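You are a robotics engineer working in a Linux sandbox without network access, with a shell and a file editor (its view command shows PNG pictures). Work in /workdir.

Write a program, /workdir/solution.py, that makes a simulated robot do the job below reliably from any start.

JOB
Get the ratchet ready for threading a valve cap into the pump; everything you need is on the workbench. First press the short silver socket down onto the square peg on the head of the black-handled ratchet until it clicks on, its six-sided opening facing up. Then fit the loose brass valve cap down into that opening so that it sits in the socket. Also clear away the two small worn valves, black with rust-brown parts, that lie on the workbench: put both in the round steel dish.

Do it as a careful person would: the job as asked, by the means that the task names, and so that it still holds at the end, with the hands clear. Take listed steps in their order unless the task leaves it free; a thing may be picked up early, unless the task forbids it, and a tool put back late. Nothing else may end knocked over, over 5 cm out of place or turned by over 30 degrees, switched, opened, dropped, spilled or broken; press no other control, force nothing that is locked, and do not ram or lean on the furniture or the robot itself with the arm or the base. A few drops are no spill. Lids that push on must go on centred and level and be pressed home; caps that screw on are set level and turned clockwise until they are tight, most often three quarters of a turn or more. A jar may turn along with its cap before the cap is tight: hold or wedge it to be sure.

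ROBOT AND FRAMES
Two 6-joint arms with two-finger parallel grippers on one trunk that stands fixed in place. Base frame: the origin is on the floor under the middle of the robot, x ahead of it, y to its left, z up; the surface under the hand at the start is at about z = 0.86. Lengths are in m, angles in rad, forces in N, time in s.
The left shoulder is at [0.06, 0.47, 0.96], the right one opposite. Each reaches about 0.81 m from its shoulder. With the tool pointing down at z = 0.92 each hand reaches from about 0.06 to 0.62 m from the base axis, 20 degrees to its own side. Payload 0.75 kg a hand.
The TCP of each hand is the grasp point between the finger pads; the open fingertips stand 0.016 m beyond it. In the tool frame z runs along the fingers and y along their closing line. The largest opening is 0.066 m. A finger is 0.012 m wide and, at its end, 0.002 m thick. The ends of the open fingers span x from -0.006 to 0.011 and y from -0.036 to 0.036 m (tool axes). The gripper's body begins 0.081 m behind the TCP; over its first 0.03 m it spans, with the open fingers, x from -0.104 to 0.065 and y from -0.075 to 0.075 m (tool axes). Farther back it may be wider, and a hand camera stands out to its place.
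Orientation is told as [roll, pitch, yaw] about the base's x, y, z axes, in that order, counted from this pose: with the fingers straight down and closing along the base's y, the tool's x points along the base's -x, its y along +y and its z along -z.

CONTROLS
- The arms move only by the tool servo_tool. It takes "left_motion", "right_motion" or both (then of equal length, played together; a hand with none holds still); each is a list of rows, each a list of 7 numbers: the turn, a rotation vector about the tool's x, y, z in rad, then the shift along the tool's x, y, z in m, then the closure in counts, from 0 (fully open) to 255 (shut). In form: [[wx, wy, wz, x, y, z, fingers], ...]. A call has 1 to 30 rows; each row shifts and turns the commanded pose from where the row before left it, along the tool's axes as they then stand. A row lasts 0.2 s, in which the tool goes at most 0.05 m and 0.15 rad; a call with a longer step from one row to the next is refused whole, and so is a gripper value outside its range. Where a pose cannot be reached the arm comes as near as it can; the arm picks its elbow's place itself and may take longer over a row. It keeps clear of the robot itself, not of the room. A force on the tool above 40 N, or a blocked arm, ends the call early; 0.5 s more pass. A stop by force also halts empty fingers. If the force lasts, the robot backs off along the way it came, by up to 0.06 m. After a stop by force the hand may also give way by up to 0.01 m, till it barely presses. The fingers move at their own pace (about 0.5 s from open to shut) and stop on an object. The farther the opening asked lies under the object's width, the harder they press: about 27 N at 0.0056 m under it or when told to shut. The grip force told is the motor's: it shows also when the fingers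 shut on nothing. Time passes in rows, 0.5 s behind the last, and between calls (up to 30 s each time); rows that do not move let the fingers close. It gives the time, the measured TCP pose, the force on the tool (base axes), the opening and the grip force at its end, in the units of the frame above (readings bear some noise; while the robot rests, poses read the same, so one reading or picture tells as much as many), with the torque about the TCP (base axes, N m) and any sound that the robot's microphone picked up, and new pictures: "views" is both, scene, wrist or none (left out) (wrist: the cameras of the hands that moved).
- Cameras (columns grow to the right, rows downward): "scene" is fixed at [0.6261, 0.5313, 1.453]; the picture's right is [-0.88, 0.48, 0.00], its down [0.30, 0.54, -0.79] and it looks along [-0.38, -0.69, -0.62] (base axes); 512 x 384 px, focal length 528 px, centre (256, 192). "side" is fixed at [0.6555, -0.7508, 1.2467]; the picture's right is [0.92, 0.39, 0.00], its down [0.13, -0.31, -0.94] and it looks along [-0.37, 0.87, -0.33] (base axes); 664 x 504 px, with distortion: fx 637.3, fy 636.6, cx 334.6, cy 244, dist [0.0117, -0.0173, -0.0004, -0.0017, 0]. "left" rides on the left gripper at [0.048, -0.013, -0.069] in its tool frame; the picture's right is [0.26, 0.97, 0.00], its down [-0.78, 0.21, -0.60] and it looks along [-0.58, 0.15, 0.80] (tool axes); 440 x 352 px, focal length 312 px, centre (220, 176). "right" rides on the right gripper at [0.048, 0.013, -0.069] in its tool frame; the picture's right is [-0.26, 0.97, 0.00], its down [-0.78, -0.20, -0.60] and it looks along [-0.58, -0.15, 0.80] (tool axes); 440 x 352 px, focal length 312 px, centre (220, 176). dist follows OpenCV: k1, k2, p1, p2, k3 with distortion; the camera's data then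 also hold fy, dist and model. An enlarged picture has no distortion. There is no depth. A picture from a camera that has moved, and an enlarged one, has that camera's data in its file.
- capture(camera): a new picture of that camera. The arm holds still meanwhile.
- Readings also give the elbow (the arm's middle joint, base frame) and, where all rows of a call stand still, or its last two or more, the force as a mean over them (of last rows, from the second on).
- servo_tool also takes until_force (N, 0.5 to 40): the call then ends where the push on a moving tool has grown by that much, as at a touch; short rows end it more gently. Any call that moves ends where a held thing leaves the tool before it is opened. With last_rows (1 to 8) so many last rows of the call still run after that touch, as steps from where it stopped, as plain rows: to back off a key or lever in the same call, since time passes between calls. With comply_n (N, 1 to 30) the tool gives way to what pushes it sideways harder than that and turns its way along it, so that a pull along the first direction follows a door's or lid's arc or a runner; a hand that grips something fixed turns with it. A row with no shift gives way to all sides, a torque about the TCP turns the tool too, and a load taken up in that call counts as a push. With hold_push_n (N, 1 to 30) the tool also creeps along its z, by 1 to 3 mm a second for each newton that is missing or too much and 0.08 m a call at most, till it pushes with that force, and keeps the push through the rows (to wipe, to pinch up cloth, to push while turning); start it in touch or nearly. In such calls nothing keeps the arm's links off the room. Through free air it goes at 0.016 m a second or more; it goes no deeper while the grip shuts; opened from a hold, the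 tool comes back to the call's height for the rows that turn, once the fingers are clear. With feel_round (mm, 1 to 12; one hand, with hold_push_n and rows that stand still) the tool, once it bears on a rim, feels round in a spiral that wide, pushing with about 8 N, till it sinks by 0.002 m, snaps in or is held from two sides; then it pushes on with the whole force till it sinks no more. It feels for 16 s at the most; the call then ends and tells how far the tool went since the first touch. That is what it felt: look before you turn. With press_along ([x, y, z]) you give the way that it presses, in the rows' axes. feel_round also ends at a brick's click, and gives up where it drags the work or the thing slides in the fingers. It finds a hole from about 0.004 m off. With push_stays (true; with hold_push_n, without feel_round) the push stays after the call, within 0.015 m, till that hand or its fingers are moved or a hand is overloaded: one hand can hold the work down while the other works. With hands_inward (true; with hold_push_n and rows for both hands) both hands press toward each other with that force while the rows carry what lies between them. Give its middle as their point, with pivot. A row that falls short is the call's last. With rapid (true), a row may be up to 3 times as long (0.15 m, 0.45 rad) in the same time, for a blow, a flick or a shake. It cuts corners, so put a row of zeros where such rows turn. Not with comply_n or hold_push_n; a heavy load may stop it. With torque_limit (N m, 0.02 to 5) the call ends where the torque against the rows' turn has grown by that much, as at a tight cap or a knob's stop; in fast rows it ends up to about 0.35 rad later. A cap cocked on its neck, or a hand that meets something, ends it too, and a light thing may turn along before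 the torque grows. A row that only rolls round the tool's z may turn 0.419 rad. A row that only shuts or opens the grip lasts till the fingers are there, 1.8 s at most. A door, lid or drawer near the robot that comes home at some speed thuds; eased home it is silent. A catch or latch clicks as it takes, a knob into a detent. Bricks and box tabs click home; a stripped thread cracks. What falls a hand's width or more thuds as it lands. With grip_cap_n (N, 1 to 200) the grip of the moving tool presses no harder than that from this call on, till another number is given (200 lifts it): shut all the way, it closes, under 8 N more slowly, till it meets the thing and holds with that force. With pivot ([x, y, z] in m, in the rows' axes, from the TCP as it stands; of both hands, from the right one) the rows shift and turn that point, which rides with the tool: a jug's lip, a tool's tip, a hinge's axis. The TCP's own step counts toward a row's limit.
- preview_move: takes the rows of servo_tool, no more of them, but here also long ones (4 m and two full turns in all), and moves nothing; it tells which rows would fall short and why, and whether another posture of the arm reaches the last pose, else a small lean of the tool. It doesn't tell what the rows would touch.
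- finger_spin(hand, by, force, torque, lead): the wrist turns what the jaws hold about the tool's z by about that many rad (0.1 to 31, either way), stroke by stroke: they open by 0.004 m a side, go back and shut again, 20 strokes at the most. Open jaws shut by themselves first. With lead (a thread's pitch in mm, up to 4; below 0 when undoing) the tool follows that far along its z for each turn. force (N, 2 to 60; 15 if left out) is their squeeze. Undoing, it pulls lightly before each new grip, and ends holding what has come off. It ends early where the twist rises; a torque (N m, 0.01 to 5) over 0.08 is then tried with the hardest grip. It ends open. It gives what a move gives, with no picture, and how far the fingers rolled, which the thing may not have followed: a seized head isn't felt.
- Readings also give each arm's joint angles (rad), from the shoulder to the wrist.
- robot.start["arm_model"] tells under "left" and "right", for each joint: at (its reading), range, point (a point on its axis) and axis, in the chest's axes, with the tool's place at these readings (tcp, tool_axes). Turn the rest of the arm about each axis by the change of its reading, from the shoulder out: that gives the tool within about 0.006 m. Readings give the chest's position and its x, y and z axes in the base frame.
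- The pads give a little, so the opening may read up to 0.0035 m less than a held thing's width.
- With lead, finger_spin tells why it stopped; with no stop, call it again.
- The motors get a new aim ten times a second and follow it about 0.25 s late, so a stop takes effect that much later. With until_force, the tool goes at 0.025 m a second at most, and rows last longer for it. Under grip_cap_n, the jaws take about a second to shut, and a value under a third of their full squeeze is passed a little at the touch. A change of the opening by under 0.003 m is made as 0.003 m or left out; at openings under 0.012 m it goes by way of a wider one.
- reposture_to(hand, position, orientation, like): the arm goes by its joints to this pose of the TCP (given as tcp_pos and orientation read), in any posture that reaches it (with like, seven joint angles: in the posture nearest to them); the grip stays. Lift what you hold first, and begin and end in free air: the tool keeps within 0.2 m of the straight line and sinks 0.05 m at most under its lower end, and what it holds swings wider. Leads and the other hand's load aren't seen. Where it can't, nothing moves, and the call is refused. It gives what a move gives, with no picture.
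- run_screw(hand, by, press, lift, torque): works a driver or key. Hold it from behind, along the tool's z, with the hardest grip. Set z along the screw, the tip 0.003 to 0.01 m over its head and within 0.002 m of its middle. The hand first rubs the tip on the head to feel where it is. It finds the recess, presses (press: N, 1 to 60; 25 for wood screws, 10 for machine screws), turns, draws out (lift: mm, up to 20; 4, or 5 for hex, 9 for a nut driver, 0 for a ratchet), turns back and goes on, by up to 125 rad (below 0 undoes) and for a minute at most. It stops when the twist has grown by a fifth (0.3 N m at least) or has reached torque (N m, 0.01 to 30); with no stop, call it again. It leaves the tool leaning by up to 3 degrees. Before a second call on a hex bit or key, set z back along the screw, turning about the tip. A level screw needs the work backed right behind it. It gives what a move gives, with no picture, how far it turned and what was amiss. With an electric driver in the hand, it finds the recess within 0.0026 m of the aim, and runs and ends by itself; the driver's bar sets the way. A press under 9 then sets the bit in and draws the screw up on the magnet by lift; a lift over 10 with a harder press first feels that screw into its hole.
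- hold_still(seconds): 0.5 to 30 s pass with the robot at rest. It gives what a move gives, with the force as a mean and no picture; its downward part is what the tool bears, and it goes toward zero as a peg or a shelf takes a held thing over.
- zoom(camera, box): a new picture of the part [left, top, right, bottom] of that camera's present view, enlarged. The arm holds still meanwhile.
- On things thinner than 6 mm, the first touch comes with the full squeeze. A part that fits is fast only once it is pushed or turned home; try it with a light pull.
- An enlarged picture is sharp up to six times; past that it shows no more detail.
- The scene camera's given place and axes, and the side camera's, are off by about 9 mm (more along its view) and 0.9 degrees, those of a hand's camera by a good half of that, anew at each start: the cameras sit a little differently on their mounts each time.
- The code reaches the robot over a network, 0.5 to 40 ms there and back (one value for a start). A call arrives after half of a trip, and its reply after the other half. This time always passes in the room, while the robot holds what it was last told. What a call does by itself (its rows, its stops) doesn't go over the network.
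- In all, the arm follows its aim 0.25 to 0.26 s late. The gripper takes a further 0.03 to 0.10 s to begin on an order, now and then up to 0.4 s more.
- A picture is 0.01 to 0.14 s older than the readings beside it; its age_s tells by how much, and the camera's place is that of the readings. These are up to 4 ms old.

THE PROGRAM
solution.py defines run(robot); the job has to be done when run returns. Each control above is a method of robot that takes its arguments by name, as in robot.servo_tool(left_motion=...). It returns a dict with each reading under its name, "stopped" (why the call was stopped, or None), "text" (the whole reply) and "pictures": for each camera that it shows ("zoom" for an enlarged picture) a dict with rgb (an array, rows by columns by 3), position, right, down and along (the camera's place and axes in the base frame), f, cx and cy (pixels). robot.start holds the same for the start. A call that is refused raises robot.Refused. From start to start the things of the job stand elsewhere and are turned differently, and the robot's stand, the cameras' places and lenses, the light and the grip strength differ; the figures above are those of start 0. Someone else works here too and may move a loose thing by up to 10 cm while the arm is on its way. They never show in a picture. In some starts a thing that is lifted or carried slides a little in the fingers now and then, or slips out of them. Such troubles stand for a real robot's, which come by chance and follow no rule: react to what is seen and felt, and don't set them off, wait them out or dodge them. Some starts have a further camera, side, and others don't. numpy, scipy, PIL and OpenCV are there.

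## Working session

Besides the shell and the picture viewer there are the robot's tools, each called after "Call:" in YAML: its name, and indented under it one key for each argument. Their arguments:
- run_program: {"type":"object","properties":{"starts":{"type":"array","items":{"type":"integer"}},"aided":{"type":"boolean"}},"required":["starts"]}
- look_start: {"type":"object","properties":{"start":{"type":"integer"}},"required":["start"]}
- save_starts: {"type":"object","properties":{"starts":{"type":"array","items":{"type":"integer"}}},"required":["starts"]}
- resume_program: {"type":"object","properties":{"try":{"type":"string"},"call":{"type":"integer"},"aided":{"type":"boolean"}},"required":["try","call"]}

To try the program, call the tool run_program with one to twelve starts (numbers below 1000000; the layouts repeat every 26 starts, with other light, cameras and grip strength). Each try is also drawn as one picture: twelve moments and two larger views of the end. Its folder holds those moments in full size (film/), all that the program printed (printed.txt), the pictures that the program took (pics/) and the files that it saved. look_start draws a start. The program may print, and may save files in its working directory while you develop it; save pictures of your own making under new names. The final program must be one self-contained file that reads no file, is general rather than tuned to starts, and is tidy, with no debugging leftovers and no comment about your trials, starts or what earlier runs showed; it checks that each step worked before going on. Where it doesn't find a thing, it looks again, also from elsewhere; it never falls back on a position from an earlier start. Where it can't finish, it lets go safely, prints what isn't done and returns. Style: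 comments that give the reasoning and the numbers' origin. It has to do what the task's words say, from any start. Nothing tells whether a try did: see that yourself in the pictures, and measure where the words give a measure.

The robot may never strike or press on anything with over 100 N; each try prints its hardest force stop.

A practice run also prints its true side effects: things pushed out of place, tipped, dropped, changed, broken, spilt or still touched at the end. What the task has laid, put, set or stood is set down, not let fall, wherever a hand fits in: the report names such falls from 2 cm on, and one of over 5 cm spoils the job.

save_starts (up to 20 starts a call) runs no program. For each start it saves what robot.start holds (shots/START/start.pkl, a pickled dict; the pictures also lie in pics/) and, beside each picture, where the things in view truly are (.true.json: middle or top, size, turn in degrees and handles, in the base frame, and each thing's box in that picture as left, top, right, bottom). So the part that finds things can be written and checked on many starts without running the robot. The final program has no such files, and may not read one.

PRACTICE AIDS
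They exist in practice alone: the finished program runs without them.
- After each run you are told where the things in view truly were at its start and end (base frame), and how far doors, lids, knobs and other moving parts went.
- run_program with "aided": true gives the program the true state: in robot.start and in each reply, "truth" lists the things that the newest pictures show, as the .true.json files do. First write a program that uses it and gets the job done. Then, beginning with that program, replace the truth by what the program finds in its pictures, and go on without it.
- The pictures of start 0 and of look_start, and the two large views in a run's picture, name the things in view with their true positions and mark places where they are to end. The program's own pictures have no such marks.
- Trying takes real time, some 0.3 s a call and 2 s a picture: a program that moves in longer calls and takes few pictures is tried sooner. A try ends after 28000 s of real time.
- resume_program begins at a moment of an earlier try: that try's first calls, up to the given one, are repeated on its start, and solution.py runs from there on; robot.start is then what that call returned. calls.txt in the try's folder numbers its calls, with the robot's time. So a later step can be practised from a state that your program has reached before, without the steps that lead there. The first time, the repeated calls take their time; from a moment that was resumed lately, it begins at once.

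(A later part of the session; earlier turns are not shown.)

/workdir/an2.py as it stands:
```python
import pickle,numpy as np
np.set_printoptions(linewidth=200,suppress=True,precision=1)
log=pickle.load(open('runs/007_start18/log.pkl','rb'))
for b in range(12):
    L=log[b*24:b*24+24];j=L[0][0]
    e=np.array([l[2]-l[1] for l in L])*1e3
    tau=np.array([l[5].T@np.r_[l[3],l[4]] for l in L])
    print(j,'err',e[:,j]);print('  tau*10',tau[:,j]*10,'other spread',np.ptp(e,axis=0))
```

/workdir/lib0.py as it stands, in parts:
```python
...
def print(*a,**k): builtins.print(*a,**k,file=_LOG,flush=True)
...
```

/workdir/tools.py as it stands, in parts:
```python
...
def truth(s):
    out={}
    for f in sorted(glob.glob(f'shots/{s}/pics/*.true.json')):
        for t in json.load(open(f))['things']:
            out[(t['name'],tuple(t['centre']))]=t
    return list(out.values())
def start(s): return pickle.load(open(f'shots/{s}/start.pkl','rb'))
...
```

View /workdir/start0/pics/000_side.png

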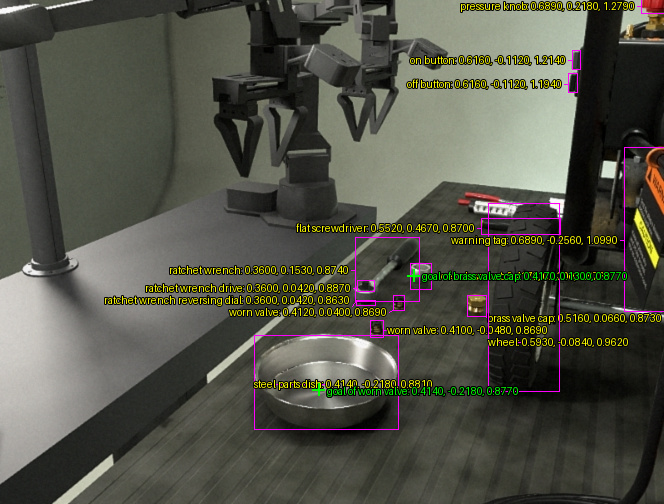

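```bash
cd /workdir; ls; cat mk.sh; wc -l *.py; cat lib0.py kin0.py
```

```text
an1.py
an2.py
arm1.py
arm2.py
e1.py
e2.py
e3.py
e4.py
e5.py
e6.py
e7.py
e8.py
kin0.py
lib0.py
m.png
m_hand0.png
m_scene0.png
m_scene1.png
mk.sh
pics
runs
shots
solution.py
start0
tools.py
#!/bin/bash
cat "$@" > solution.py
   18 an1.py
    8 an2.py
   62 arm1.py
   13 arm2.py
   23 e1.py
   54 e2.py
   17 e3.py
   10 e4.py
   15 e5.py
   12 e6.py
   28 e7.py
    9 e8.py
   23 kin0.py
   64 lib0.py
  190 solution.py
   28 tools.py
  574 total
import numpy as np, pickle
from scipy.spatial.transform import Rotation as Rot
R0=np.diag([-1.,1,-1])
def rot_of(rpy): return Rot.from_euler('xyz',rpy).as_matrix()@R0
def rpy_of(R): return Rot.from_matrix(R@R0).as_euler('xyz')
def proj(p,X):
    d=np.array(X)-p['position']
    z=d@p['along']
    return p['cx']+p['f']*(d@p['right'])/z, p['cy']+p['f']*(d@p['down'])/z
def tool_rot(yaw,lean=0.0):
    # yaw: direction in which -x_tool points; lean>0: fingers point forward
    return Rot.from_euler('z',yaw).as_matrix()@Rot.from_euler('y',-lean).as_matrix()@R0
SH={'left':np.array([0.06,0.47,0.96]),'right':np.array([0.06,-0.47,0.96])}
class Arm:
    def __init__(s,robot,name):
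        s.robot=robot;s.name=name;s.grip=0;s.log=[]
        s.take(robot.start);s.cp=s.p.copy();s.cR=s.R.copy()
    def take(s,r):
        s.r=r
        s.p=np.array(r[s.name+'_tcp_pos']);s.R=rot_of(r[s.name+'_orientation'])
        s.F=np.array(r[s.name+'_contact_force']);s.open=r[s.name+'_opening']
    def rows(s,p,R,step=0.03,astep=0.12):
        rv=Rot.from_matrix(s.cR.T@R).as_rotvec()
        n=int(max(1,np.ceil(np.linalg.norm(p-s.cp)/step),np.ceil(np.linalg.norm(rv)/astep)))
        rows=[];Rk=s.cR.copy()
        for k in range(n):
            rows.append([*map(float,rv/n),*map(float,Rk.T@(p-s.cp)/n),s.grip])
            Rk=Rk@Rot.from_rotvec(rv/n).as_matrix()
        return rows
    def move(s,p,R=None,step=0.03,still=0,**kw):
        p=np.array(p,float);R=s.cR if R is None else R
        rows=s.rows(p,R,step)+[[0,0,0,0,0,0,s.grip]]*still
        r=s.robot.servo_tool(**{s.name+'_motion':rows},**kw)
        s.cp=p;s.cR=R;s.take(r)
        print(s.name,'t',r['clock'],'cmd',p.round(4),'err mm',((s.p-p)*1e3).round(1),'deg',np.degrees(Rot.from_matrix(s.R@R.T).as_rotvec()).round(1),'F',s.F,'open',s.open,r['stopped'])
        return r
    def settle(s,p,R=None,tol=0.0005,n=6,step=0.03):
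        p=np.array(p,float);R=s.cR if R is None else R
        off=getattr(s,'off',np.zeros(3))
        s.move(p+off,R,step=step,still=1)
        for k in range(n):
            e=p-s.p
            if np.linalg.norm(e)<tol:break
            s.move(s.cp+0.8*e,R,still=1)
        s.off=s.cp-p
        print('  settled',k,((s.p-p)*1e3).round(1))
    def fingers(s,w,**kw):
        s.grip=float(np.clip(255*(1-w/0.066),0,255))
        r=s.robot.servo_tool(**{s.name+'_motion':[[0,0,0,0,0,0,s.grip]]},**kw);s.take(r)
        print('  fingers',w,s.open,r[s.name+'_grip_force'],r['stopped']);return r
def find(r,name):
    l=[t for t in r['truth'] if t['name']==name]
    return l[0] if l else None
def brief(t): return None if t is None else (t['centre'],t.get('yaw'),t.get('tilt'),t.get('now'))
def zoom_at(robot,cam,pic,X,half):
    u,v=proj(pic,X);H,W=pic['rgb'].shape[:2];hv=half*H/W
    b=np.array([u-half,v-hv,u+half,v+hv]); b[::2]+=max(0,-b[0])-max(0,b[2]-W); b[1::2]+=max(0,-b[1])-max(0,b[3]-H)
    return robot.zoom(camera=cam,box=[int(x) for x in b])
def short(r,name):
    return ' | '.join(l for l in r['text'].split('\n') if not l.startswith(('left_','right_','chest','left j','right j')))
import builtins
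_LOG=open('log.txt','w')
def print(*a,**k): builtins.print(*a,**k,file=_LOG,flush=True)
np.set_printoptions(legacy='1.25',suppress=True,linewidth=200)
class Kin:
    def __init__(s,start,name):
        m=start['arm_model'][name];use=[0,1,3,4,5,6]
        c=np.array(start['chest position']);A=np.array(start['chest axes']).T
        s.at=np.array(m['at'])[use];s.pt=np.array(m['point'])[use]@A.T+c
        s.ax=np.array(m['axis'])[use]@A.T;s.ax/=np.linalg.norm(s.ax,axis=1)[:,None]
        s.rng=np.array(m['range'])[use]
        s.tcp=A@m['tcp']+c;s.Rt=Rot.from_matrix(A@np.array(m['tool_axes']).T).as_matrix()
    def fk(s,q):
        R=np.eye(3);t=np.zeros(3);ax=[];pt=[]
        for i in range(6):
            ax.append(R@s.ax[i]);pt.append(R@s.pt[i]+t)
            Ri=Rot.from_rotvec(s.ax[i]*(q[i]-s.at[i])).as_matrix()
            t=R@(s.pt[i]-Ri@s.pt[i])+t;R=R@Ri
        p=R@s.tcp+t;ax=np.array(ax)
        return p,R@s.Rt,np.vstack([np.cross(ax,p-np.array(pt)).T,ax.T])
    def ik(s,p,R,q):
        q=np.array(q,float)
        for k in range(30):
            p1,R1,J=s.fk(q);e=np.r_[p-p1,Rot.from_matrix(R@R1.T).as_rotvec()]
            if np.abs(e).max()<1e-6:break
            dq=np.linalg.solve(J.T@J+1e-6*np.eye(6),J.T@e);q+=dq*min(1,0.3/np.abs(dq).max())
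        return q
```

```bash
cd /workdir; cat arm1.py arm2.py; cat e7.py; cat tools.py
```

```text
class Slip(Exception): pass
class Arm3:
    SIDE=np.array([1,1,1,1,-1,1.])
    RUNUP=np.array([5,10,12,8,22,8])*1e-3
    def __init__(s,robot,name):
        s.robot=robot;s.name=name;s.grip=0;s.K=Kin(robot.start,name)
        s.take(robot.start);s.cq=s.q.copy();s.cp,s.cR=s.p.copy(),s.R.copy();s.Rg=s.R
        s.lag=np.array([3,7,11,3,-8,3])*1e-3
    def take(s,r):
        s.r=r;n=s.name
        s.p=np.array(r[n+'_tcp_pos']);s.R=rot_of(r[n+'_orientation'])
        s.F=np.array(r[n+'_contact_force']);s.open=r[n+'_opening']
        s.qr=np.array(r[n+'_joint angles'])[[0,1,3,4,5,6]]
        s.q=s.K.ik(s.p,s.R,s.qr)
    def band(s,q):
        p,R,J=s.K.fk(q);r=np.linalg.norm((p-0.2*R[:,2]-SH[s.name])[:2])
        return np.array([7,8+70*r,15,7,14,7])*1e-3
    def play(s,poses,step=0.03,still=0,**kw):
        rows=[];cp,cR=s.cp,s.cR;line=[]
        for p,R in poses:
            rv=Rot.from_matrix(cR.T@R).as_rotvec();d=p-cp
            n=int(max(1,np.ceil(np.linalg.norm(d)/step),np.ceil(np.linalg.norm(rv)/0.13)))
            for k in range(n):
                rows.append([*map(float,rv/n),*map(float,cR.T@d/n),s.grip]);line.append((cp,cR,d/n))
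                cR=cR@Rot.from_rotvec(rv/n).as_matrix();cp=cp+d/n
        rows+=[[0,0,0,0,0,0,s.grip]]*still
        r=s.robot.servo_tool(**{s.name+'_motion':rows},**kw);s.take(r)
        st=r['stopped']
        if st:
            print('   stop:',st[:90])
            if 'measured one' in st: cp,cR=s.p,s.R
            else:
                k=int(st.split('row ')[1].split()[0])-1;c0,cR,d=line[min(k,len(line)-1)];u=d/max(np.linalg.norm(d),1e-9)
                cp=c0+u*((s.p-c0)@u)
        s.cp,s.cR=cp,cR;s.cq=s.K.ik(cp,cR,s.q)
        if st and 'left the tool' in st: raise Slip()
        return r
    def aim(s,q_from,o,qt):
        e=(qt-q_from)*s.SIDE
        back=s.lag-s.SIDE*s.band(qt)
        return np.where(e>0.001,s.lag,np.where(e<-0.003,back,o))
    def goto(s,p,R=None,step=0.04,**kw):
        R=s.Rg if R is None else R;s.Rg=R
        qt=s.K.ik(np.array(p),R,s.q);o=s.aim(s.q,s.cq-s.q,qt)
        r=s.play([s.K.fk(qt+o)[:2]],step,**kw)
        print('  goto',np.round(p,3),((s.p-p)*1e3).round(1));return r
    def place(s,p,R=None,tol=0.0008,n=3,step=0.03):
        p=np.array(p,float);R=s.Rg if R is None else R;s.Rg=R;es=[]
        for k in range(n):
            qt=s.K.ik(p,R,s.q);pre=qt-s.SIDE*s.RUNUP
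            o=s.aim(s.q,s.cq-s.q,pre)
            r=s.play([s.K.fk(pre+o)[:2]]*2+[s.K.fk(qt+s.lag-s.SIDE*s.RUNUP/2)[:2],s.K.fk(qt+s.lag)[:2]],step)
            e=s.p-p;es.append((e*1e3).round(1).tolist())
            if r['stopped']:break
            s.lag+=0.7*(s.cq-s.q-s.lag)
            if np.linalg.norm(e*[1,1,0.4])<tol:break
        print('  place',p.round(3),es,(s.lag*1e3).round(0))
        return r
    def fingers(s,w,**kw):
        s.grip=float(np.clip(255*(1-w/0.066),0,255))
        r=s.robot.servo_tool(**{s.name+'_motion':[[0,0,0,0,0,0,s.grip]]},**kw);s.take(r)
        print('  fingers',w,s.open,r[s.name+'_grip_force'],r['stopped']);return r
class Arm4(Arm3):
    def joints(s,qs,**kw):
        return s.play([s.K.fk(q)[:2] for q in qs],**kw)
    def begin(s):
        s.wq=s.q.copy();s.o=s.cq-s.q
    def follow(s,poses,**kw):
        out=[]
        for p,R in poses:
            qt=s.K.ik(p,R,s.wq);e=(qt-s.wq)*s.SIDE
            o=np.where(e>0.0007,s.lag,np.where(e<-0.0007,s.lag-s.SIDE*s.band(qt),s.o))
            if np.abs(o-s.o).max()>0.004: out.append(s.wq+o)
            s.wq=qt;s.o=o;out.append(qt+o)
        return s.joints(out,**kw)
def run(robot):
    L=Arm4(robot,'left');L.grip=255
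    L.lag=np.array([3,10,7,5,-6,0])*1e-3
    L.cq=L.q+np.array([2,13,3,5,-3,0])*1e-3;L.cp,L.cR,_=L.K.fk(L.cq)
    robot.capture(camera='left')
    P=np.array([0.3590,0.0423,0.9229]);top=np.array([0.36,0.042,0.893])
    R1=tool_rot(np.radians(-89),0.1);bt=R1.T@(top-P)
    def tr(tag):
        t=find(L.r,'wrench socket');d=find(L.r,'ratchet wrench drive');w=find(L.r,'ratchet wrench')
        b=L.p+L.R@bt
        print(tag,brief(t)[1:3],'drive',((d['centre']-top)*1e3).round(0)+[0,0,6],d['now'],w['yaw'],w['tilt'],'bottom',((b-top)*1e3).round(1),'rel',((b-d['centre'])*1e3).round(1)[:2],short(L.r,'left')[12:120]);return t,d
    def pose(tx,ty,yaw,dx,dy,z):
        T=Rot.from_rotvec(np.cross([0,0,-1],np.radians([tx,ty,0]))).as_matrix()@Rot.from_euler('z',np.radians(yaw)).as_matrix()
        R=T@R1
        return top+np.array([dx,dy,z])*1e-3-R@bt,R
    sx,sy,zz=1,-1,-3
    for dY in (0,-8,12,-30,30):
        L.goto(np.r_[L.p[:2],0.94])
        t,d=tr('--- %d'%dY);w=find(L.r,'ratchet wrench');top[:2]=d['centre'][:2];Y=5.5+w['yaw']+90+d['now']+dY
        L.place(*pose(14*sx,14*sy,Y,-3*sx,-3*sy,3));t,d=tr('hover')
        b=np.array(t['centre'])+0.016*np.array([.242,-.242,-.94]);e=top+[-0.003,0.003,0.003]-b;print('corr',e*1e3);top0=top.copy();top+=e
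        L.place(*pose(14*sx,14*sy,Y,-3*sx,-3*sy,3));L.begin();t,d=tr('hover')
        L.follow([pose(14*sx,14*sy,Y,-3*sx,-3*sy,z) for z in (1,zz/2,zz)]);tr('low')
        for d in (0,-3):
            L.follow([pose(14*sx,14*sy,Y,-dd*sx,-dd*sy,zz) for dd in (d+2,d+1,d)]);tr('slide')
        for f in (0.75,0.5,0.25,0):
            L.follow([pose(14*g*sx,14*g*sy,Y,3*sx,3*sy,zz-5*(1-g)) for g in (f+0.17,f+0.08,f)]);tr('up')
        top[2]=0.893
import json,glob,pickle,numpy as np
def truth(s):
    out={}
    for f in sorted(glob.glob(f'shots/{s}/pics/*.true.json')):
        for t in json.load(open(f))['things']:
            out[(t['name'],tuple(t['centre']))]=t
    return list(out.values())
def start(s): return pickle.load(open(f'shots/{s}/start.pkl','rb'))
from PIL import Image, ImageDraw
def montage(files,out,cols=4,size=(440,352),labels=None):
    rows=(len(files)+cols-1)//cols
    W=Image.new('RGB',(size[0]*cols,size[1]*rows))
    for i,f in enumerate(files):
        im=(Image.open(f) if isinstance(f,str) else Image.fromarray(f)).convert('RGB').resize(size,Image.LANCZOS)
        ImageDraw.Draw(im).text((3,3),labels[i] if labels else (f.split('/')[-1] if isinstance(f,str) else str(i)),fill=(255,255,0))
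        W.paste(im,(size[0]*(i%cols),size[1]*(i//cols)))
    W.save(out)
import cv2
def loadpic(f):
    j=json.load(open(f.replace('.png','.json')));j={k:(np.array(v) if isinstance(v,list) else v) for k,v in j.items()}
    j['rgb']=np.array(Image.open(f).convert('RGB'));return j
def pr(p,X):
    d=np.asarray(X)-p['position'];z=d@p['along']
    return np.stack([p['cx']+p['f']*(d@p['right'])/z,p['cy']+p['f']*(d@p['down'])/z],-1)
def topview(p,c,half,n=500):
    g=np.linspace(half,-half,n);X=np.stack(np.broadcast_arrays(c[0]+g[:,None],c[1]+g[None,:],c[2]),-1)
    uv=pr(p,X).astype(np.float32)-0.5
    return cv2.remap(p['rgb'],uv[...,0],uv[...,1],cv2.INTER_LINEAR)
```

View /workdir/start0/pics/000_scene.png

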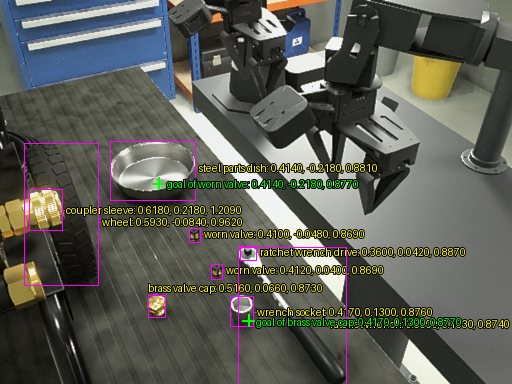

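View /workdir/start0/pics/000_left.png

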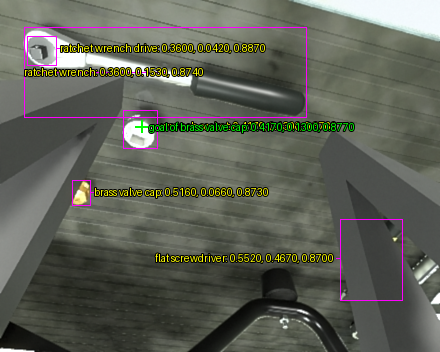

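```bash
cd /workdir; cat e2.py e8.py; python -c "
from tools import *
for t in truth(0): print({k:v for k,v in t.items() if k!='box'})
"; ls runs | tail -30; ls runs/025_start26 runs/025_start26/*|head -40
```

```text
def near(a,ref,per): return ref+(a-ref+per/2)%per-per/2
def run(robot):
    try: go(robot)
    except Slip: print('slipped')
def go(robot):
    L=Arm3(robot,'left');Rr=Arm3(robot,'right')
    side=robot.start['pictures']['side']
    def see(name,X=None):
        r=robot.capture(camera='left') if X is None else zoom_at(robot,'side',side,X,55)
        t=find(r,name)
        if t is None: t=find(robot.capture(camera='left'),name)
        d=find(r,'ratchet wrench drive')
        print(name[-6:],brief(t)[:3],'tcp',L.p,'drive',d and (d['centre'],d['now']));return t
    def pick(name,lean,dz):
        t=find(robot.start,name)
        for k in range(3):
            s=np.array(t['centre']);rad=np.arctan2(*(s-SH['left'])[1::-1])
            yaw=near(np.radians(t['yaw']),rad,np.pi/3);R=tool_rot(yaw,lean)
            L.goto(s+[0,0,0.065],R)
            L.place(s+[0,0,dz]-0.016*R[:,2],n=2)
            t=see(name)
            if np.linalg.norm(s-t['centre'])<0.003:break
            L.goto(L.p+[0,0,0.06])
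        L.fingers(0);L.goto(L.p+[0,0,0.05 if dz<0 else 0.08]);return yaw,see(name)
    Rr.goto([0.2,-0.42,1.09],step=0.05)
    s=find(robot.start,'wrench socket')['centre']
    dy,off={0.417:(0,0),0.493:(6,0),0.45:(0,2.0)}[s[0]]
    yaw,t=pick('wrench socket',0.1,-0.002)
    peg=np.array(find(robot.start,'ratchet wrench drive')['centre'])
    rad=np.arctan2(*(peg-SH['left'])[1::-1])
    y2=near(yaw-np.radians(t['yaw']),rad,np.pi/2)
    print('TRY',dy,off,'yaw',np.degrees([rad,y2]))
    L.place(peg+[0,0,0.005+0.016+0.02+0.014],tool_rot(y2+np.radians(dy),0.1),n=1)
    t=see('wrench socket')
    for k in range(2):
        L.place(L.p+peg+[off*1e-3,0,0.005+0.016+0.004]-t['centre'])
        t=see('wrench socket',peg+[0,0,.015])
        if np.abs(peg[:2]+[off*1e-3,0]-t['centre'][:2]).max()<0.0005:break
    L.goto(L.p-[0,0,0.004],step=0.002)
    # press with shoulder and elbow only
    for k in range(8):
        J=L.K.fk(L.q)[2];dq=J[:3].T@[0,0,-1.]*np.array([1,1,1,1,1,1])*0.02
        r=L.play([L.K.fk(L.cq+dq)[:2]]);print('   o',((L.cq-L.q)*1e3).round(0),L.F,short(r,'left')[:150])
        t=see('wrench socket',peg+[0,0,.015])
        if t['tilt']>12 or r['stopped'] or 'click' in r['text']:break
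    if t['centre'][2]>0.902:return
    L.fingers(0.05);L.goto(L.p+[0,0,0.06]);ts=see('wrench socket',peg+[0,0,.015])
    yaw,t=pick('brass valve cap',0.3,0.005)
    y2=near(yaw-np.radians(t['yaw'])+np.radians(ts['yaw']),rad,np.pi/3)
    goal=np.array(ts['centre'])+[0,0,0.016+0.0125]
    L.place(goal+[0,0,0.02]+L.p-t['centre'],tool_rot(y2,0.3),n=1);t=see('brass valve cap')
    L.place(L.p+goal+[0,0,0.003]-t['centre']);t=see('brass valve cap',goal)
    r=L.goto(L.p+[0,0,-0.03],step=0.002,until_force=6);t=see('brass valve cap',goal)
    L.fingers(0.05);L.goto(L.p+[0,0,0.06]);t=see('brass valve cap',goal);see('wrench socket')
def run(robot):
    L=Arm4(robot,'left');L.grip=255
    L.cq=L.q+np.array([2,13,3,5,-3,0])*1e-3;L.cp,L.cR,_=L.K.fk(L.cq)
    robot.capture(camera='left')
    def tr(tag):
        t=find(L.r,'wrench socket');d=find(L.r,'ratchet wrench drive');w=find(L.r,'ratchet wrench')
        print(tag,brief(t)[:3],d['centre'],d['now'],w['yaw'],np.degrees(L.r['left_orientation'][2]).round(1),short(L.r,'left')[:120]);return t,d
    for a in [2]*6+[-2]*12:
        r=robot.servo_tool(left_motion=[[0,0,-np.radians(a),0,0,0,255]],pivot=[0.003,0,0.025]);L.take(r);tr(a)
{'name': 'ratchet wrench drive', 'centre': [0.36, 0.042, 0.887], 'moves': 'turns', 'axis': [0.0, 0.0, 1.0], 'pivot': [0.36, 0.042, 0.882], 'now': -0.0, 'shut_open': [0.0, 360.0]}
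{'name': 'brass valve cap', 'centre': [0.516, 0.066, 0.873], 'size': [0.025, 0.022, 0.025], 'yaw': -172.0, 'tilt': 0, 'foot_top_z': [0.86, 0.885]}
{'name': 'wrench socket', 'centre': [0.417, 0.13, 0.876], 'size': [0.032, 0.029, 0.032], 'yaw': -42.0, 'tilt': 0, 'foot_top_z': [0.86, 0.892]}
{'name': 'worn valve', 'centre': [0.41, -0.048, 0.869], 'size': [0.016, 0.016, 0.018], 'yaw': 50.0, 'tilt': 0, 'foot_top_z': [0.86, 0.878]}
{'name': 'steel parts dish', 'centre': [0.414, -0.218, 0.881], 'size': [0.15, 0.146, 0.042], 'yaw': -31.0, 'tilt': 0, 'foot_top_z': [0.86, 0.902]}
{'name': 'worn valve', 'centre': [0.412, 0.04, 0.869], 'size': [0.016, 0.016, 0.018], 'yaw': -33.0, 'tilt': 0, 'foot_top_z': [0.86, 0.878]}
{'name': 'ratchet wrench', 'centre': [0.36, 0.153, 0.874], 'size': [0.254, 0.032, 0.027], 'yaw': -90.0, 'tilt': 0, 'foot_top_z': [0.86, 0.887]}
{'name': 'ratchet wrench reversing dial', 'centre': [0.36, 0.042, 0.863], 'handles': [[0.36, 0.042, 0.863]], 'moves': 'turns', 'axis': [0.0, 0.0, 1.0], 'pivot': [0.36, 0.042, 0.86], 'now': -0.0, 'shut_open': [0.0, 40.0]}
{'name': 'coupler sleeve', 'centre': [0.618, 0.218, 1.209], 'handles': [[0.618, 0.218, 1.209]], 'moves': 'slides', 'axis': [1.0, 0.0, 0.0], 'now': -0.0, 'shut_open': [0.0, 0.005]}
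{'name': 'wheel', 'centre': [0.593, -0.084, 0.962], 'moves': 'turns', 'axis': [1.0, 0.0, 0.0], 'pivot': [0.593, -0.084, 0.962], 'now': -0.0, 'shut_open': [0.0, 360.0]}
{'name': 'off button', 'centre': [0.616, -0.112, 1.194], 'moves': 'slides', 'axis': [1.0, 0.0, 0.0], 'now': -0.0, 'shut_open': [0.0, 0.004]}
{'name': 'on button', 'centre': [0.616, -0.112, 1.214], 'moves': 'slides', 'axis': [1.0, 0.0, 0.0], 'now': -0.0, 'shut_open': [0.0, 0.004]}
{'name': 'flat screwdriver', 'centre': [0.552, 0.467, 0.87], 'size': [0.215, 0.02, 0.023], 'yaw': 1.0, 'tilt': 30, 'foot_top_z': [0.855, 0.884]}
{'name': 'pressure knob', 'centre': [0.689, 0.218, 1.279], 'handles': [[0.689, 0.218, 1.281]], 'moves': 'turns', 'axis': [0.0, 0.0, -1.0], 'pivot': [0.689, 0.218, 1.259], 'now': 0.0, 'shut_open': [0.0, 330.0]}
{'name': 'warning tag', 'centre': [0.689, -0.256, 1.099], 'moves': 'turns', 'axis': [0.24, -0.97, 0.0], 'pivot': [0.688, -0.252, 1.155], 'now': -0.0, 'shut_open': [0.0, 80.0]}
003_start0
004_start0
005_start0
006_start18
007_start18
008_start18
009_start18
010_start21
010_start23
010_start26
011_start21
011_start23
011_start26
012_start26
013_start26
014_start26
015_start26
016_start26
017_start26
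018_start26
019_start26
020_start26
021_start26
022_start26
023_start26
024_start26
025_start26
runs/025_start26/calls.txt
runs/025_start26/film.png
runs/025_start26/log.txt
runs/025_start26/printed.txt
runs/025_start26/solution.py

runs/025_start26:
calls.txt
film
film.png
log.txt
pics
printed.txt
solution.py

runs/025_start26/film:
00_20s.png
01_25s.png
02_36s.png
03_42s.png
04_47s.png
05_53s.png
06_65s.png
07_71s.png
08_76s.png
09_81s.png
10_94s.png
11_99s.png

runs/025_start26/pics:
024_left.json
024_left.png
```

```bash
cd /workdir; grep -l feel_round runs/*/solution.py; for d in $(grep -l feel_round runs/*/solution.py); do echo $d; grep -n feel_round $d | cut -c1-220; done; grep -h -i "feel\|spiral\|sank\|drag" runs/*/log.txt runs/*/printed.txt | cut -c1-260 | head -20
```

```text
runs/006_start18/solution.py
runs/010_start21/solution.py
runs/010_start23/solution.py
runs/010_start26/solution.py
runs/012_start26/solution.py
runs/013_start26/solution.py
runs/006_start18/solution.py
91:    r=robot.servo_tool(left_motion=[[0,0,0,0,0,0,255]]*10,hold_push_n=20,feel_round=4);L.take(r);print(short(r,'left'),L.p,L.F)
runs/010_start21/solution.py
154:        r=robot.servo_tool(left_motion=[[0,0,0,0,0,0,255]]*5,hold_push_n=20,feel_round=4);L.take(r);print(r['text'])
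174:    r=robot.servo_tool(left_motion=[[0,0,0,0,0,0,255]]*5,hold_push_n=10,feel_round=3);L.take(r);print(short(r,'left'));t=see('brass valve cap',goal)
runs/010_start23/solution.py
154:        r=robot.servo_tool(left_motion=[[0,0,0,0,0,0,255]]*5,hold_push_n=20,feel_round=4);L.take(r);print(r['text'])
174:    r=robot.servo_tool(left_motion=[[0,0,0,0,0,0,255]]*5,hold_push_n=10,feel_round=3);L.take(r);print(short(r,'left'));t=see('brass valve cap',goal)
runs/010_start26/solution.py
154:        r=robot.servo_tool(left_motion=[[0,0,0,0,0,0,255]]*5,hold_push_n=20,feel_round=4);L.take(r);print(r['text'])
174:    r=robot.servo_tool(left_motion=[[0,0,0,0,0,0,255]]*5,hold_push_n=10,feel_round=3);L.take(r);print(short(r,'left'));t=see('brass valve cap',goal)
runs/012_start26/solution.py
70:    r=robot.servo_tool(left_motion=[[0,0,0,0,0,0,255]]*5,hold_push_n=20,feel_round=2,press_along=[float(np.sin(0.1)),0,float(np.cos(0.1))]);print(short(r,'left'),r['left_tcp_pos'],r['left_contact_force'])
runs/013_start26/solution.py
156:        r=robot.servo_tool(left_motion=[[0,0,0,0,0,0,255]]*5,hold_push_n=push,feel_round=fr);L.take(r);print(short(r,'left'),r['left_tcp_pos'],r['left_contact_force'])
stopped in row 5 (left hand): it sank and bears again, or is held from two sides; the commanded pose is now the measured one
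stopped in row 5 (left hand): it sank and bears again, or is held from two sides; the commanded pose is now the measured one
stopped in row 5 (left hand): it sank and bears again, or is held from two sides; the commanded pose is now the measured one
```

```bash
cd /workdir; sed -n 140,170p runs/013_start26/solution.py; cat runs/013_start26/log.txt | cut -c1-250 | head -40; sed -n 62,80p runs/012_start26/solution.py; cat runs/012_start26/log.txt runs/012_start26/printed.txt| cut -c1-250 | head
```

```text
            e=s.p-p;es.append((e*1e3).round(1).tolist())
            if r['stopped']:break
            s.lag+=0.7*(s.cq-s.q-s.lag)
            if np.linalg.norm(e*[1,1,0.4])<tol:break
        print('  place',p.round(3),es,(s.lag*1e3).round(0))
        return r
    def fingers(s,w,**kw):
        s.grip=float(np.clip(255*(1-w/0.066),0,255))
        r=s.robot.servo_tool(**{s.name+'_motion':[[0,0,0,0,0,0,s.grip]]},**kw);s.take(r)
        print('  fingers',w,s.open,r[s.name+'_grip_force'],r['stopped']);return r
def run(robot):
    L=Arm3(robot,'left');L.grip=255
    def see():
        r=robot.capture(camera='left');t=find(r,'wrench socket');d=find(r,'ratchet wrench drive');print(brief(t),brief(d),L.p);return t,d
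    R=tool_rot(np.radians(-89),0.1)
    for fr,push in ((4,12),(3,10),(5,10)):
        r=robot.servo_tool(left_motion=[[0,0,0,0,0,0,255]]*5,hold_push_n=push,feel_round=fr);L.take(r);print(short(r,'left'),r['left_tcp_pos'],r['left_contact_force'])
        t,d=see()
        if t['tilt']>8 or t['centre'][2]<0.903:break
        L.cp,L.cR,_=L.K.fk(L.q+L.lag);L.cq=L.q+L.lag
        R=Rot.from_euler('z',np.radians((d['now']-t['yaw']+45)%90-45)).as_matrix()@L.R
        L.place(L.p+np.array(d['centre'])+[0,0,0.025]-t['centre'],R);see()
clock: 31.6 | the left tool went since the first touch: [-0.0099, -0.0009, 0.0033] [0.3486, 0.0415, 0.9267] [10.3, -18.9, 14.3]
([0.35, 0.041, 0.912], -90.0, 0, None) ([0.351, 0.041, 0.89], None, None, 5.0) [0.3486 0.0415 0.9267]
  place [0.35  0.042 0.93 ] [[2.7, 9.7, -6.7], [-0.1, 2.5, -4.1], [-0.1, 0.8, -0.4]] [ 13.   3.  -7.  12. -16.   9.]
([0.351, 0.042, 0.915], -85.0, 2, None) ([0.357, 0.047, 0.887], None, None, 5.9) [0.3495 0.0423 0.9293]
clock: 54.4 | the left tool went since the first touch: [0.0003, 0.0, -0.0004] [0.3502, 0.0405, 0.9231] [8.4, -9.1, 12.6]
([0.352, 0.04, 0.908], -84.0, 1, None) ([0.357, 0.047, 0.887], None, None, 45.3) [0.3502 0.0405 0.9231]
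  place [0.355 0.047 0.927] [[-2.6, 2.3, -3.5], [-2.1, 0.4, -3.4], [-0.6, -0.6, -3.7]] [  9.  -6. -15.  10. -20.  23.]
([0.359, 0.048, 0.909], -44.0, 2, None) ([0.357, 0.047, 0.887], None, None, 45.3) [0.3546 0.0469 0.9234]
clock: 76.1 | the left tool went since the first touch: [-0.0108, -0.0029, -0.0004] [0.3441, 0.0434, 0.923] [10.2, -18.8, 12.7]
([0.349, 0.044, 0.909], -44.0, 1, None) ([0.355, 0.05, 0.887], None, None, 44.9) [0.3441 0.0434 0.923 ]
  place [0.35  0.049 0.926] [[1.0, 7.4, -2.4], [-1.6, 2.9, -2.8], [-1.8, -0.8, -2.6]] [ 12. -10. -24.  13. -39.  22.]
([0.353, 0.049, 0.909], -45.0, 1, None) ([0.355, 0.05, 0.887], None, None, 46.9) [0.3483 0.0486 0.9234]
_LOG=open('log.txt','w')
def print(*a,**k): builtins.print(*a,**k,file=_LOG,flush=True)
np.set_printoptions(legacy='1.25',suppress=True,linewidth=200)
def run(robot):
    print(robot.start.keys())
    def see():
        r=robot.capture(camera='left');t=find(r,'wrench socket');d=find(r,'ratchet wrench drive');print(brief(t),brief(d))
    see()
    r=robot.servo_tool(left_motion=[[0,0,0,0,0,0,255]]*5,hold_push_n=20,feel_round=2,press_along=[float(np.sin(0.1)),0,float(np.cos(0.1))]);print(short(r,'left'),r['left_tcp_pos'],r['left_contact_force'])
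    see()
dict_keys(['stopped', 'text', 'clock', 'left_tcp_pos', 'left_orientation', 'left_contact_force', 'left_ft_torque', 'left_opening', 'left_grip_force', 'left_joint angles', 'left_elbow', 'right_tcp_pos', 'right_orientation', 'right_contact_force', 'rig
([0.36, 0.042, 0.909], -90.0, 1, None) ([0.36, 0.042, 0.887], None, None, -0.0)
clock: 37.6 | the left tool went since the first touch: [-0.0015, 0.0009, -0.0002] [0.3571, 0.0433, 0.9228] [5.3, -8.8, 10.9]
([0.358, 0.043, 0.909], -90.0, 0, None) ([0.36, 0.042, 0.887], None, None, 5.6)
```

```bash
cd /workdir; cat > lay.py <<'E'
from tools import *
L=np.array([0.06,0.47]);R=np.array([0.06,-0.47])
for s in range(26):
    T=truth(s);o=[]
    def g(n): return [np.array(t['centre'][:2]) for t in T if t['name']==n]
    for n,k in (('ratchet wrench drive','P'),('wrench socket','S'),('brass valve cap','C'),('worn valve','V'),('steel parts dish','D')):
        for c in g(n): o.append('%s(%.2f,%5.2f|%2.0f,%2.0f)'%(k,*c,100*np.linalg.norm(c-L),100*np.linalg.norm(c-R)))
    print('%2d'%s,' '.join(o))
E
python lay.py; ls runs/011_start26/film runs/025_start26/film
```

```text
 0 P(0.36, 0.04|52,59) S(0.42, 0.13|49,70) C(0.52, 0.07|61,70) V(0.41,-0.05|63,55) V(0.41, 0.04|56,62) D(0.41,-0.22|77,43)
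 1 P(0.31,-0.06|58,48) S(0.45, 0.01|60,62) C(0.46, 0.07|56,68) V(0.42,-0.05|63,55) V(0.47,-0.05|66,59) D(0.38,-0.23|77,40)
 2 P(0.31,-0.01|54,53) S(0.46, 0.23|47,80) C(0.40, 0.07|52,64) V(0.34,-0.07|61,49) V(0.39, 0.12|48,67) D(0.44,-0.20|77,46)
 3 P(0.31,-0.01|54,53) S(0.44, 0.11|52,70) C(0.47,-0.03|65,60) V(0.36, 0.05|52,60) V(0.41,-0.02|60,57) D(0.40,-0.20|75,43)
 4 P(0.36, 0.04|52,59) S(0.47, 0.29|45,87) C(0.51, 0.10|58,73) V(0.53,-0.08|72,60) V(0.39,-0.03|60,55) D(0.42,-0.19|75,45)
 5 P(0.31,-0.01|54,53) S(0.46, 0.10|55,69) C(0.40, 0.21|42,76) V(0.38,-0.06|62,52) V(0.47, 0.01|62,62) D(0.38,-0.18|73,42)
 6 P(0.31,-0.01|54,53) S(0.37, 0.15|45,69) C(0.46, 0.07|57,67) V(0.30,-0.10|61,44) V(0.46, 0.14|52,73) D(0.33,-0.23|75,36)
 7 P(0.31,-0.01|54,53) S(0.42, 0.30|40,85) C(0.44,-0.01|61,60) V(0.37, 0.06|51,61) V(0.44,-0.09|67,54) D(0.30,-0.28|79,31)
 8 P(0.31,-0.01|54,53) S(0.28, 0.27|30,77) C(0.36, 0.13|45,67) V(0.47,-0.14|73,53) V(0.32,-0.05|58,50) D(0.42,-0.26|82,41)
 9 P(0.31,-0.01|54,53) S(0.44, 0.26|44,83) C(0.38, 0.24|39,78) V(0.35,-0.06|60,50) V(0.35, 0.01|55,56) D(0.36,-0.32|84,34)
10 P(0.36,-0.01|56,55) S(0.47, 0.26|46,83) C(0.46, 0.15|51,74) V(0.40,-0.03|61,56) V(0.47, 0.11|54,71) D(0.35,-0.28|81,34)
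11 P(0.31,-0.01|54,53) S(0.36, 0.29|35,81) C(0.38, 0.00|56,57) V(0.39,-0.06|62,52) V(0.45, 0.05|57,65) D(0.36,-0.26|79,37)
12 P(0.31,-0.01|54,53) S(0.46, 0.06|57,66) C(0.39, 0.22|41,76) V(0.37,-0.09|64,49) V(0.43,-0.05|64,56) D(0.40,-0.24|79,41)
13 P(0.36,-0.01|56,55) S(0.43, 0.24|43,80) C(0.53, 0.16|56,79) V(0.36,-0.08|63,50) V(0.46, 0.13|53,72) D(0.37,-0.21|75,41)
14 P(0.36,-0.06|61,51) S(0.46, 0.23|47,81) C(0.41, 0.12|49,69) V(0.42, 0.00|59,60) V(0.31,-0.06|59,48) D(0.38,-0.32|85,35)
15 P(0.31,-0.01|54,53) S(0.44, 0.20|47,77) C(0.43,-0.03|62,57) V(0.47,-0.03|65,60) V(0.36, 0.05|51,60) D(0.31,-0.25|76,34)
16 P(0.31,-0.01|54,53) S(0.44, 0.04|57,64) C(0.40, 0.23|42,78) V(0.30,-0.08|60,46) V(0.36, 0.01|55,56) D(0.43,-0.22|78,44)
17 P(0.31, 0.04|50,57) S(0.40, 0.34|37,88) C(0.45, 0.26|44,83) V(0.36, 0.09|49,63) V(0.46, 0.13|52,72) D(0.44,-0.15|73,49)
18 P(0.31, 0.04|50,57) S(0.46, 0.18|49,77) C(0.47, 0.06|58,67) V(0.42, 0.04|56,62) V(0.36,-0.01|56,55) D(0.36,-0.17|71,43)
19 P(0.31,-0.01|54,53) S(0.47, 0.21|48,79) C(0.43, 0.04|57,63) V(0.47,-0.13|73,53) V(0.38,-0.06|62,52) D(0.34,-0.26|79,35)
20 P(0.36,-0.01|56,55) S(0.46, 0.29|43,86) C(0.52, 0.03|63,68) V(0.41,-0.06|64,54) V(0.53,-0.10|74,60) D(0.45,-0.23|80,45)
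21 P(0.36, 0.04|52,59) S(0.49, 0.19|52,79) C(0.49, 0.05|60,68) V(0.44, 0.01|60,61) V(0.40, 0.20|44,75) D(0.45,-0.21|79,46)
22 P(0.31, 0.04|50,57) S(0.45, 0.32|42,88) C(0.40, 0.13|48,69) V(0.46,-0.02|63,61) V(0.37, 0.01|55,58) D(0.42,-0.14|71,49)
23 P(0.31, 0.04|50,57) S(0.45, 0.26|44,83) C(0.41, 0.14|48,70) V(0.42,-0.05|63,55) V(0.43, 0.06|55,64) D(0.33,-0.22|74,37)
24 P(0.31,-0.01|54,53) S(0.43, 0.18|47,75) C(0.42, 0.09|52,67) V(0.37, 0.03|54,59) V(0.47, 0.03|61,65) D(0.42,-0.21|77,45)
25 P(0.31, 0.04|50,57) S(0.40, 0.32|37,86) C(0.26, 0.20|34,70) V(0.45, 0.10|54,69) V(0.48,-0.04|66,60) D(0.35,-0.11|65,46)
runs/011_start26/film:
00_0s.png
01_0s.png
02_5s.png
03_5s.png
04_11s.png
05_11s.png
06_18s.png
07_18s.png
08_23s.png
09_23s.png
10_25s.png
11_25s.png

runs/025_start26/film:
00_20s.png
01_25s.png
02_36s.png
03_42s.png
04_47s.png
05_53s.png
06_65s.png
07_71s.png
08_76s.png
09_81s.png
10_94s.png
11_99s.png
```

View /workdir/start0/pics/000_side.png

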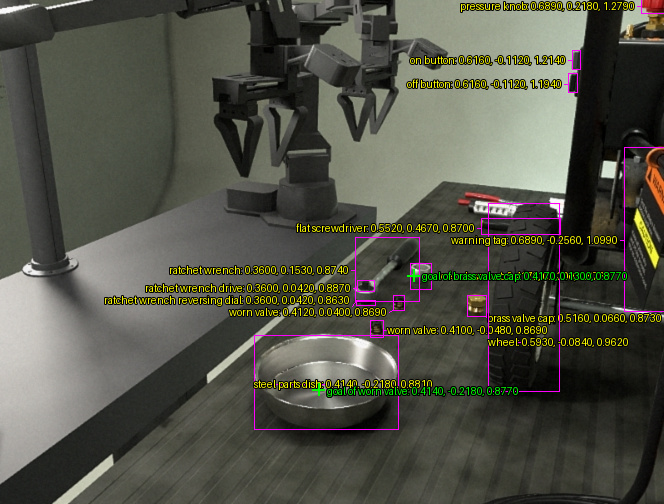

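```bash
cd /workdir; mkdir -p old; mv an1.py an2.py e?.py arm1.py arm2.py kin0.py lib0.py old/; grep -h "stop" runs/*/log.txt | sed 's/[0-9]\+/N/g' | cut -c1-200 | sort | uniq -c | sort -rn | head; python - <<'E'
from tools import *
s=start(0)
print(s['arm_model']['left']); print(s['arm_model']['right']['point'],s['arm_model']['right']['axis'])
print({k:(v if k!='rgb' else v.shape) for k,v in s['pictures']['left'].items()})
E
cat runs/025_start26/printed.txt | tail -5; grep -l "left the tool" runs/*/*.txt; grep -h "left the tool" runs/*/*.txt | cut -c1-400 | head -3
```

```text
      8 clock: N.N | stopped in row N (left hand): the force on the tool changed by as much as was asked; the commanded pose now lies on the row's line, as far along as the tool got
      8    stop: stopped in row N (left hand): the force on the tool changed by as much as was asked; the commanded pose now lies on the row's line, as far along as the tool got
      3 stopped in row N (left hand): it sank and bears again, or is held from two sides; the commanded pose is now the measured one
      2    stop: stopped in row N (left hand): the force on the tool passed its limit at N N (the readings
      1 dict_keys(['stopped', 'text', 'clock', 'left_tcp_pos', 'left_orientation', 'left_contact_force', 'left_ft_torque', 'left_opening', 'left_grip_force', 'left_joint angles', 'left_elbow', 'right_tcp_pos'
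      1    o [N. N. N. N. N. N.] [-N.N  N.  -N.N] clock: N.N | stops so far: N, the hardest at N N | stopped in row N (left hand): the force on the tool passed its limit at N N (the readings are fr
      1    o [N. N. N. N. N. N.] [-N.   N.N -N.N] clock: N.N | stops so far: N, the hardest at N N | stopped in row N (left hand): the force on the tool passed its limit at N N (the readings are fr
{'at': [0.86952, 0.08221, 0.0, 1.37445, 0.00122, 1.69663, 0.86778], 'range': [[-3.05433, 3.05433], [-1.81514, 1.22173], [0.0, 0.0], [0.03491, 3.10669], [-3.05433, 3.05433], [-1.8326, 2.19911], [-3.05433, 3.05433]], 'point': [[0.06, 0.47, -0.0481], [0.06, 0.47, 0.0], [0.06, 0.47, 0.0], [0.1142, 0.4058, 0.2941], [0.2424, 0.254, 0.3169], [0.3065, 0.1781, 0.3283], [0.3056, 0.179, 0.2235]], 'axis': [[0.0, 0.0, -1.0], [0.764, 0.6452, 0.0], [0.0, 0.0, 0.0], [0.764, 0.6452, 0.0], [-0.641, 0.7591, -0.1139], [0.7641, 0.6451, -0.0012], [0.0084, -0.0081, 0.9999]], 'slides': [False, False, False, False, False, False, False], 'tcp': [0.3049, 0.1797, 0.1285], 'tool_axes': [[-1.0, 0.0011, 0.0077], [0.0011, 1.0, 0.0081], [-0.0076, 0.0081, -0.9999]]}
[[0.06, -0.47, -0.0481], [0.06, -0.47, 0.0], [0.06, -0.47, 0.0], [0.1307, -0.3459, 0.2705], [0.2279, -0.1753, 0.3082], [0.2766, -0.0899, 0.3271], [0.2759, -0.0912, 0.2224]] [[0.0, 0.0, 1.0], [-0.8688, 0.4951, 0.0], [0.0, 0.0, 0.0], [-0.8688, 0.4951, 0.0], [0.4862, 0.8532, 0.1888], [-0.8688, 0.4951, -0.0003], [-0.0066, -0.0122, -0.9999]]
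{'position': array([0.2579, 0.1668, 1.158 ]), 'right': array([-0.2552,  0.9669,  0.0109]), 'down': array([0.7802, 0.1993, 0.593 ]), 'along': array([ 0.5711,  0.1598, -0.8052]), 'f': 312.0, 'cx': 220.0, 'cy': 176.0, 'age_s': 0.039, 'rgb': (352, 440, 3)}
runs/006_start18/printed.txt
left t 24.0 cmd [0.4622 0.182  0.9606] err mm [ -2.2   0.9 -18.6] deg [1.  1.8 0. ] F [ 4.1 -2.5  1.7] open 0.0 stopped in row 2 (left hand): the held thing left the tool; the commanded pose is now the measured one
```

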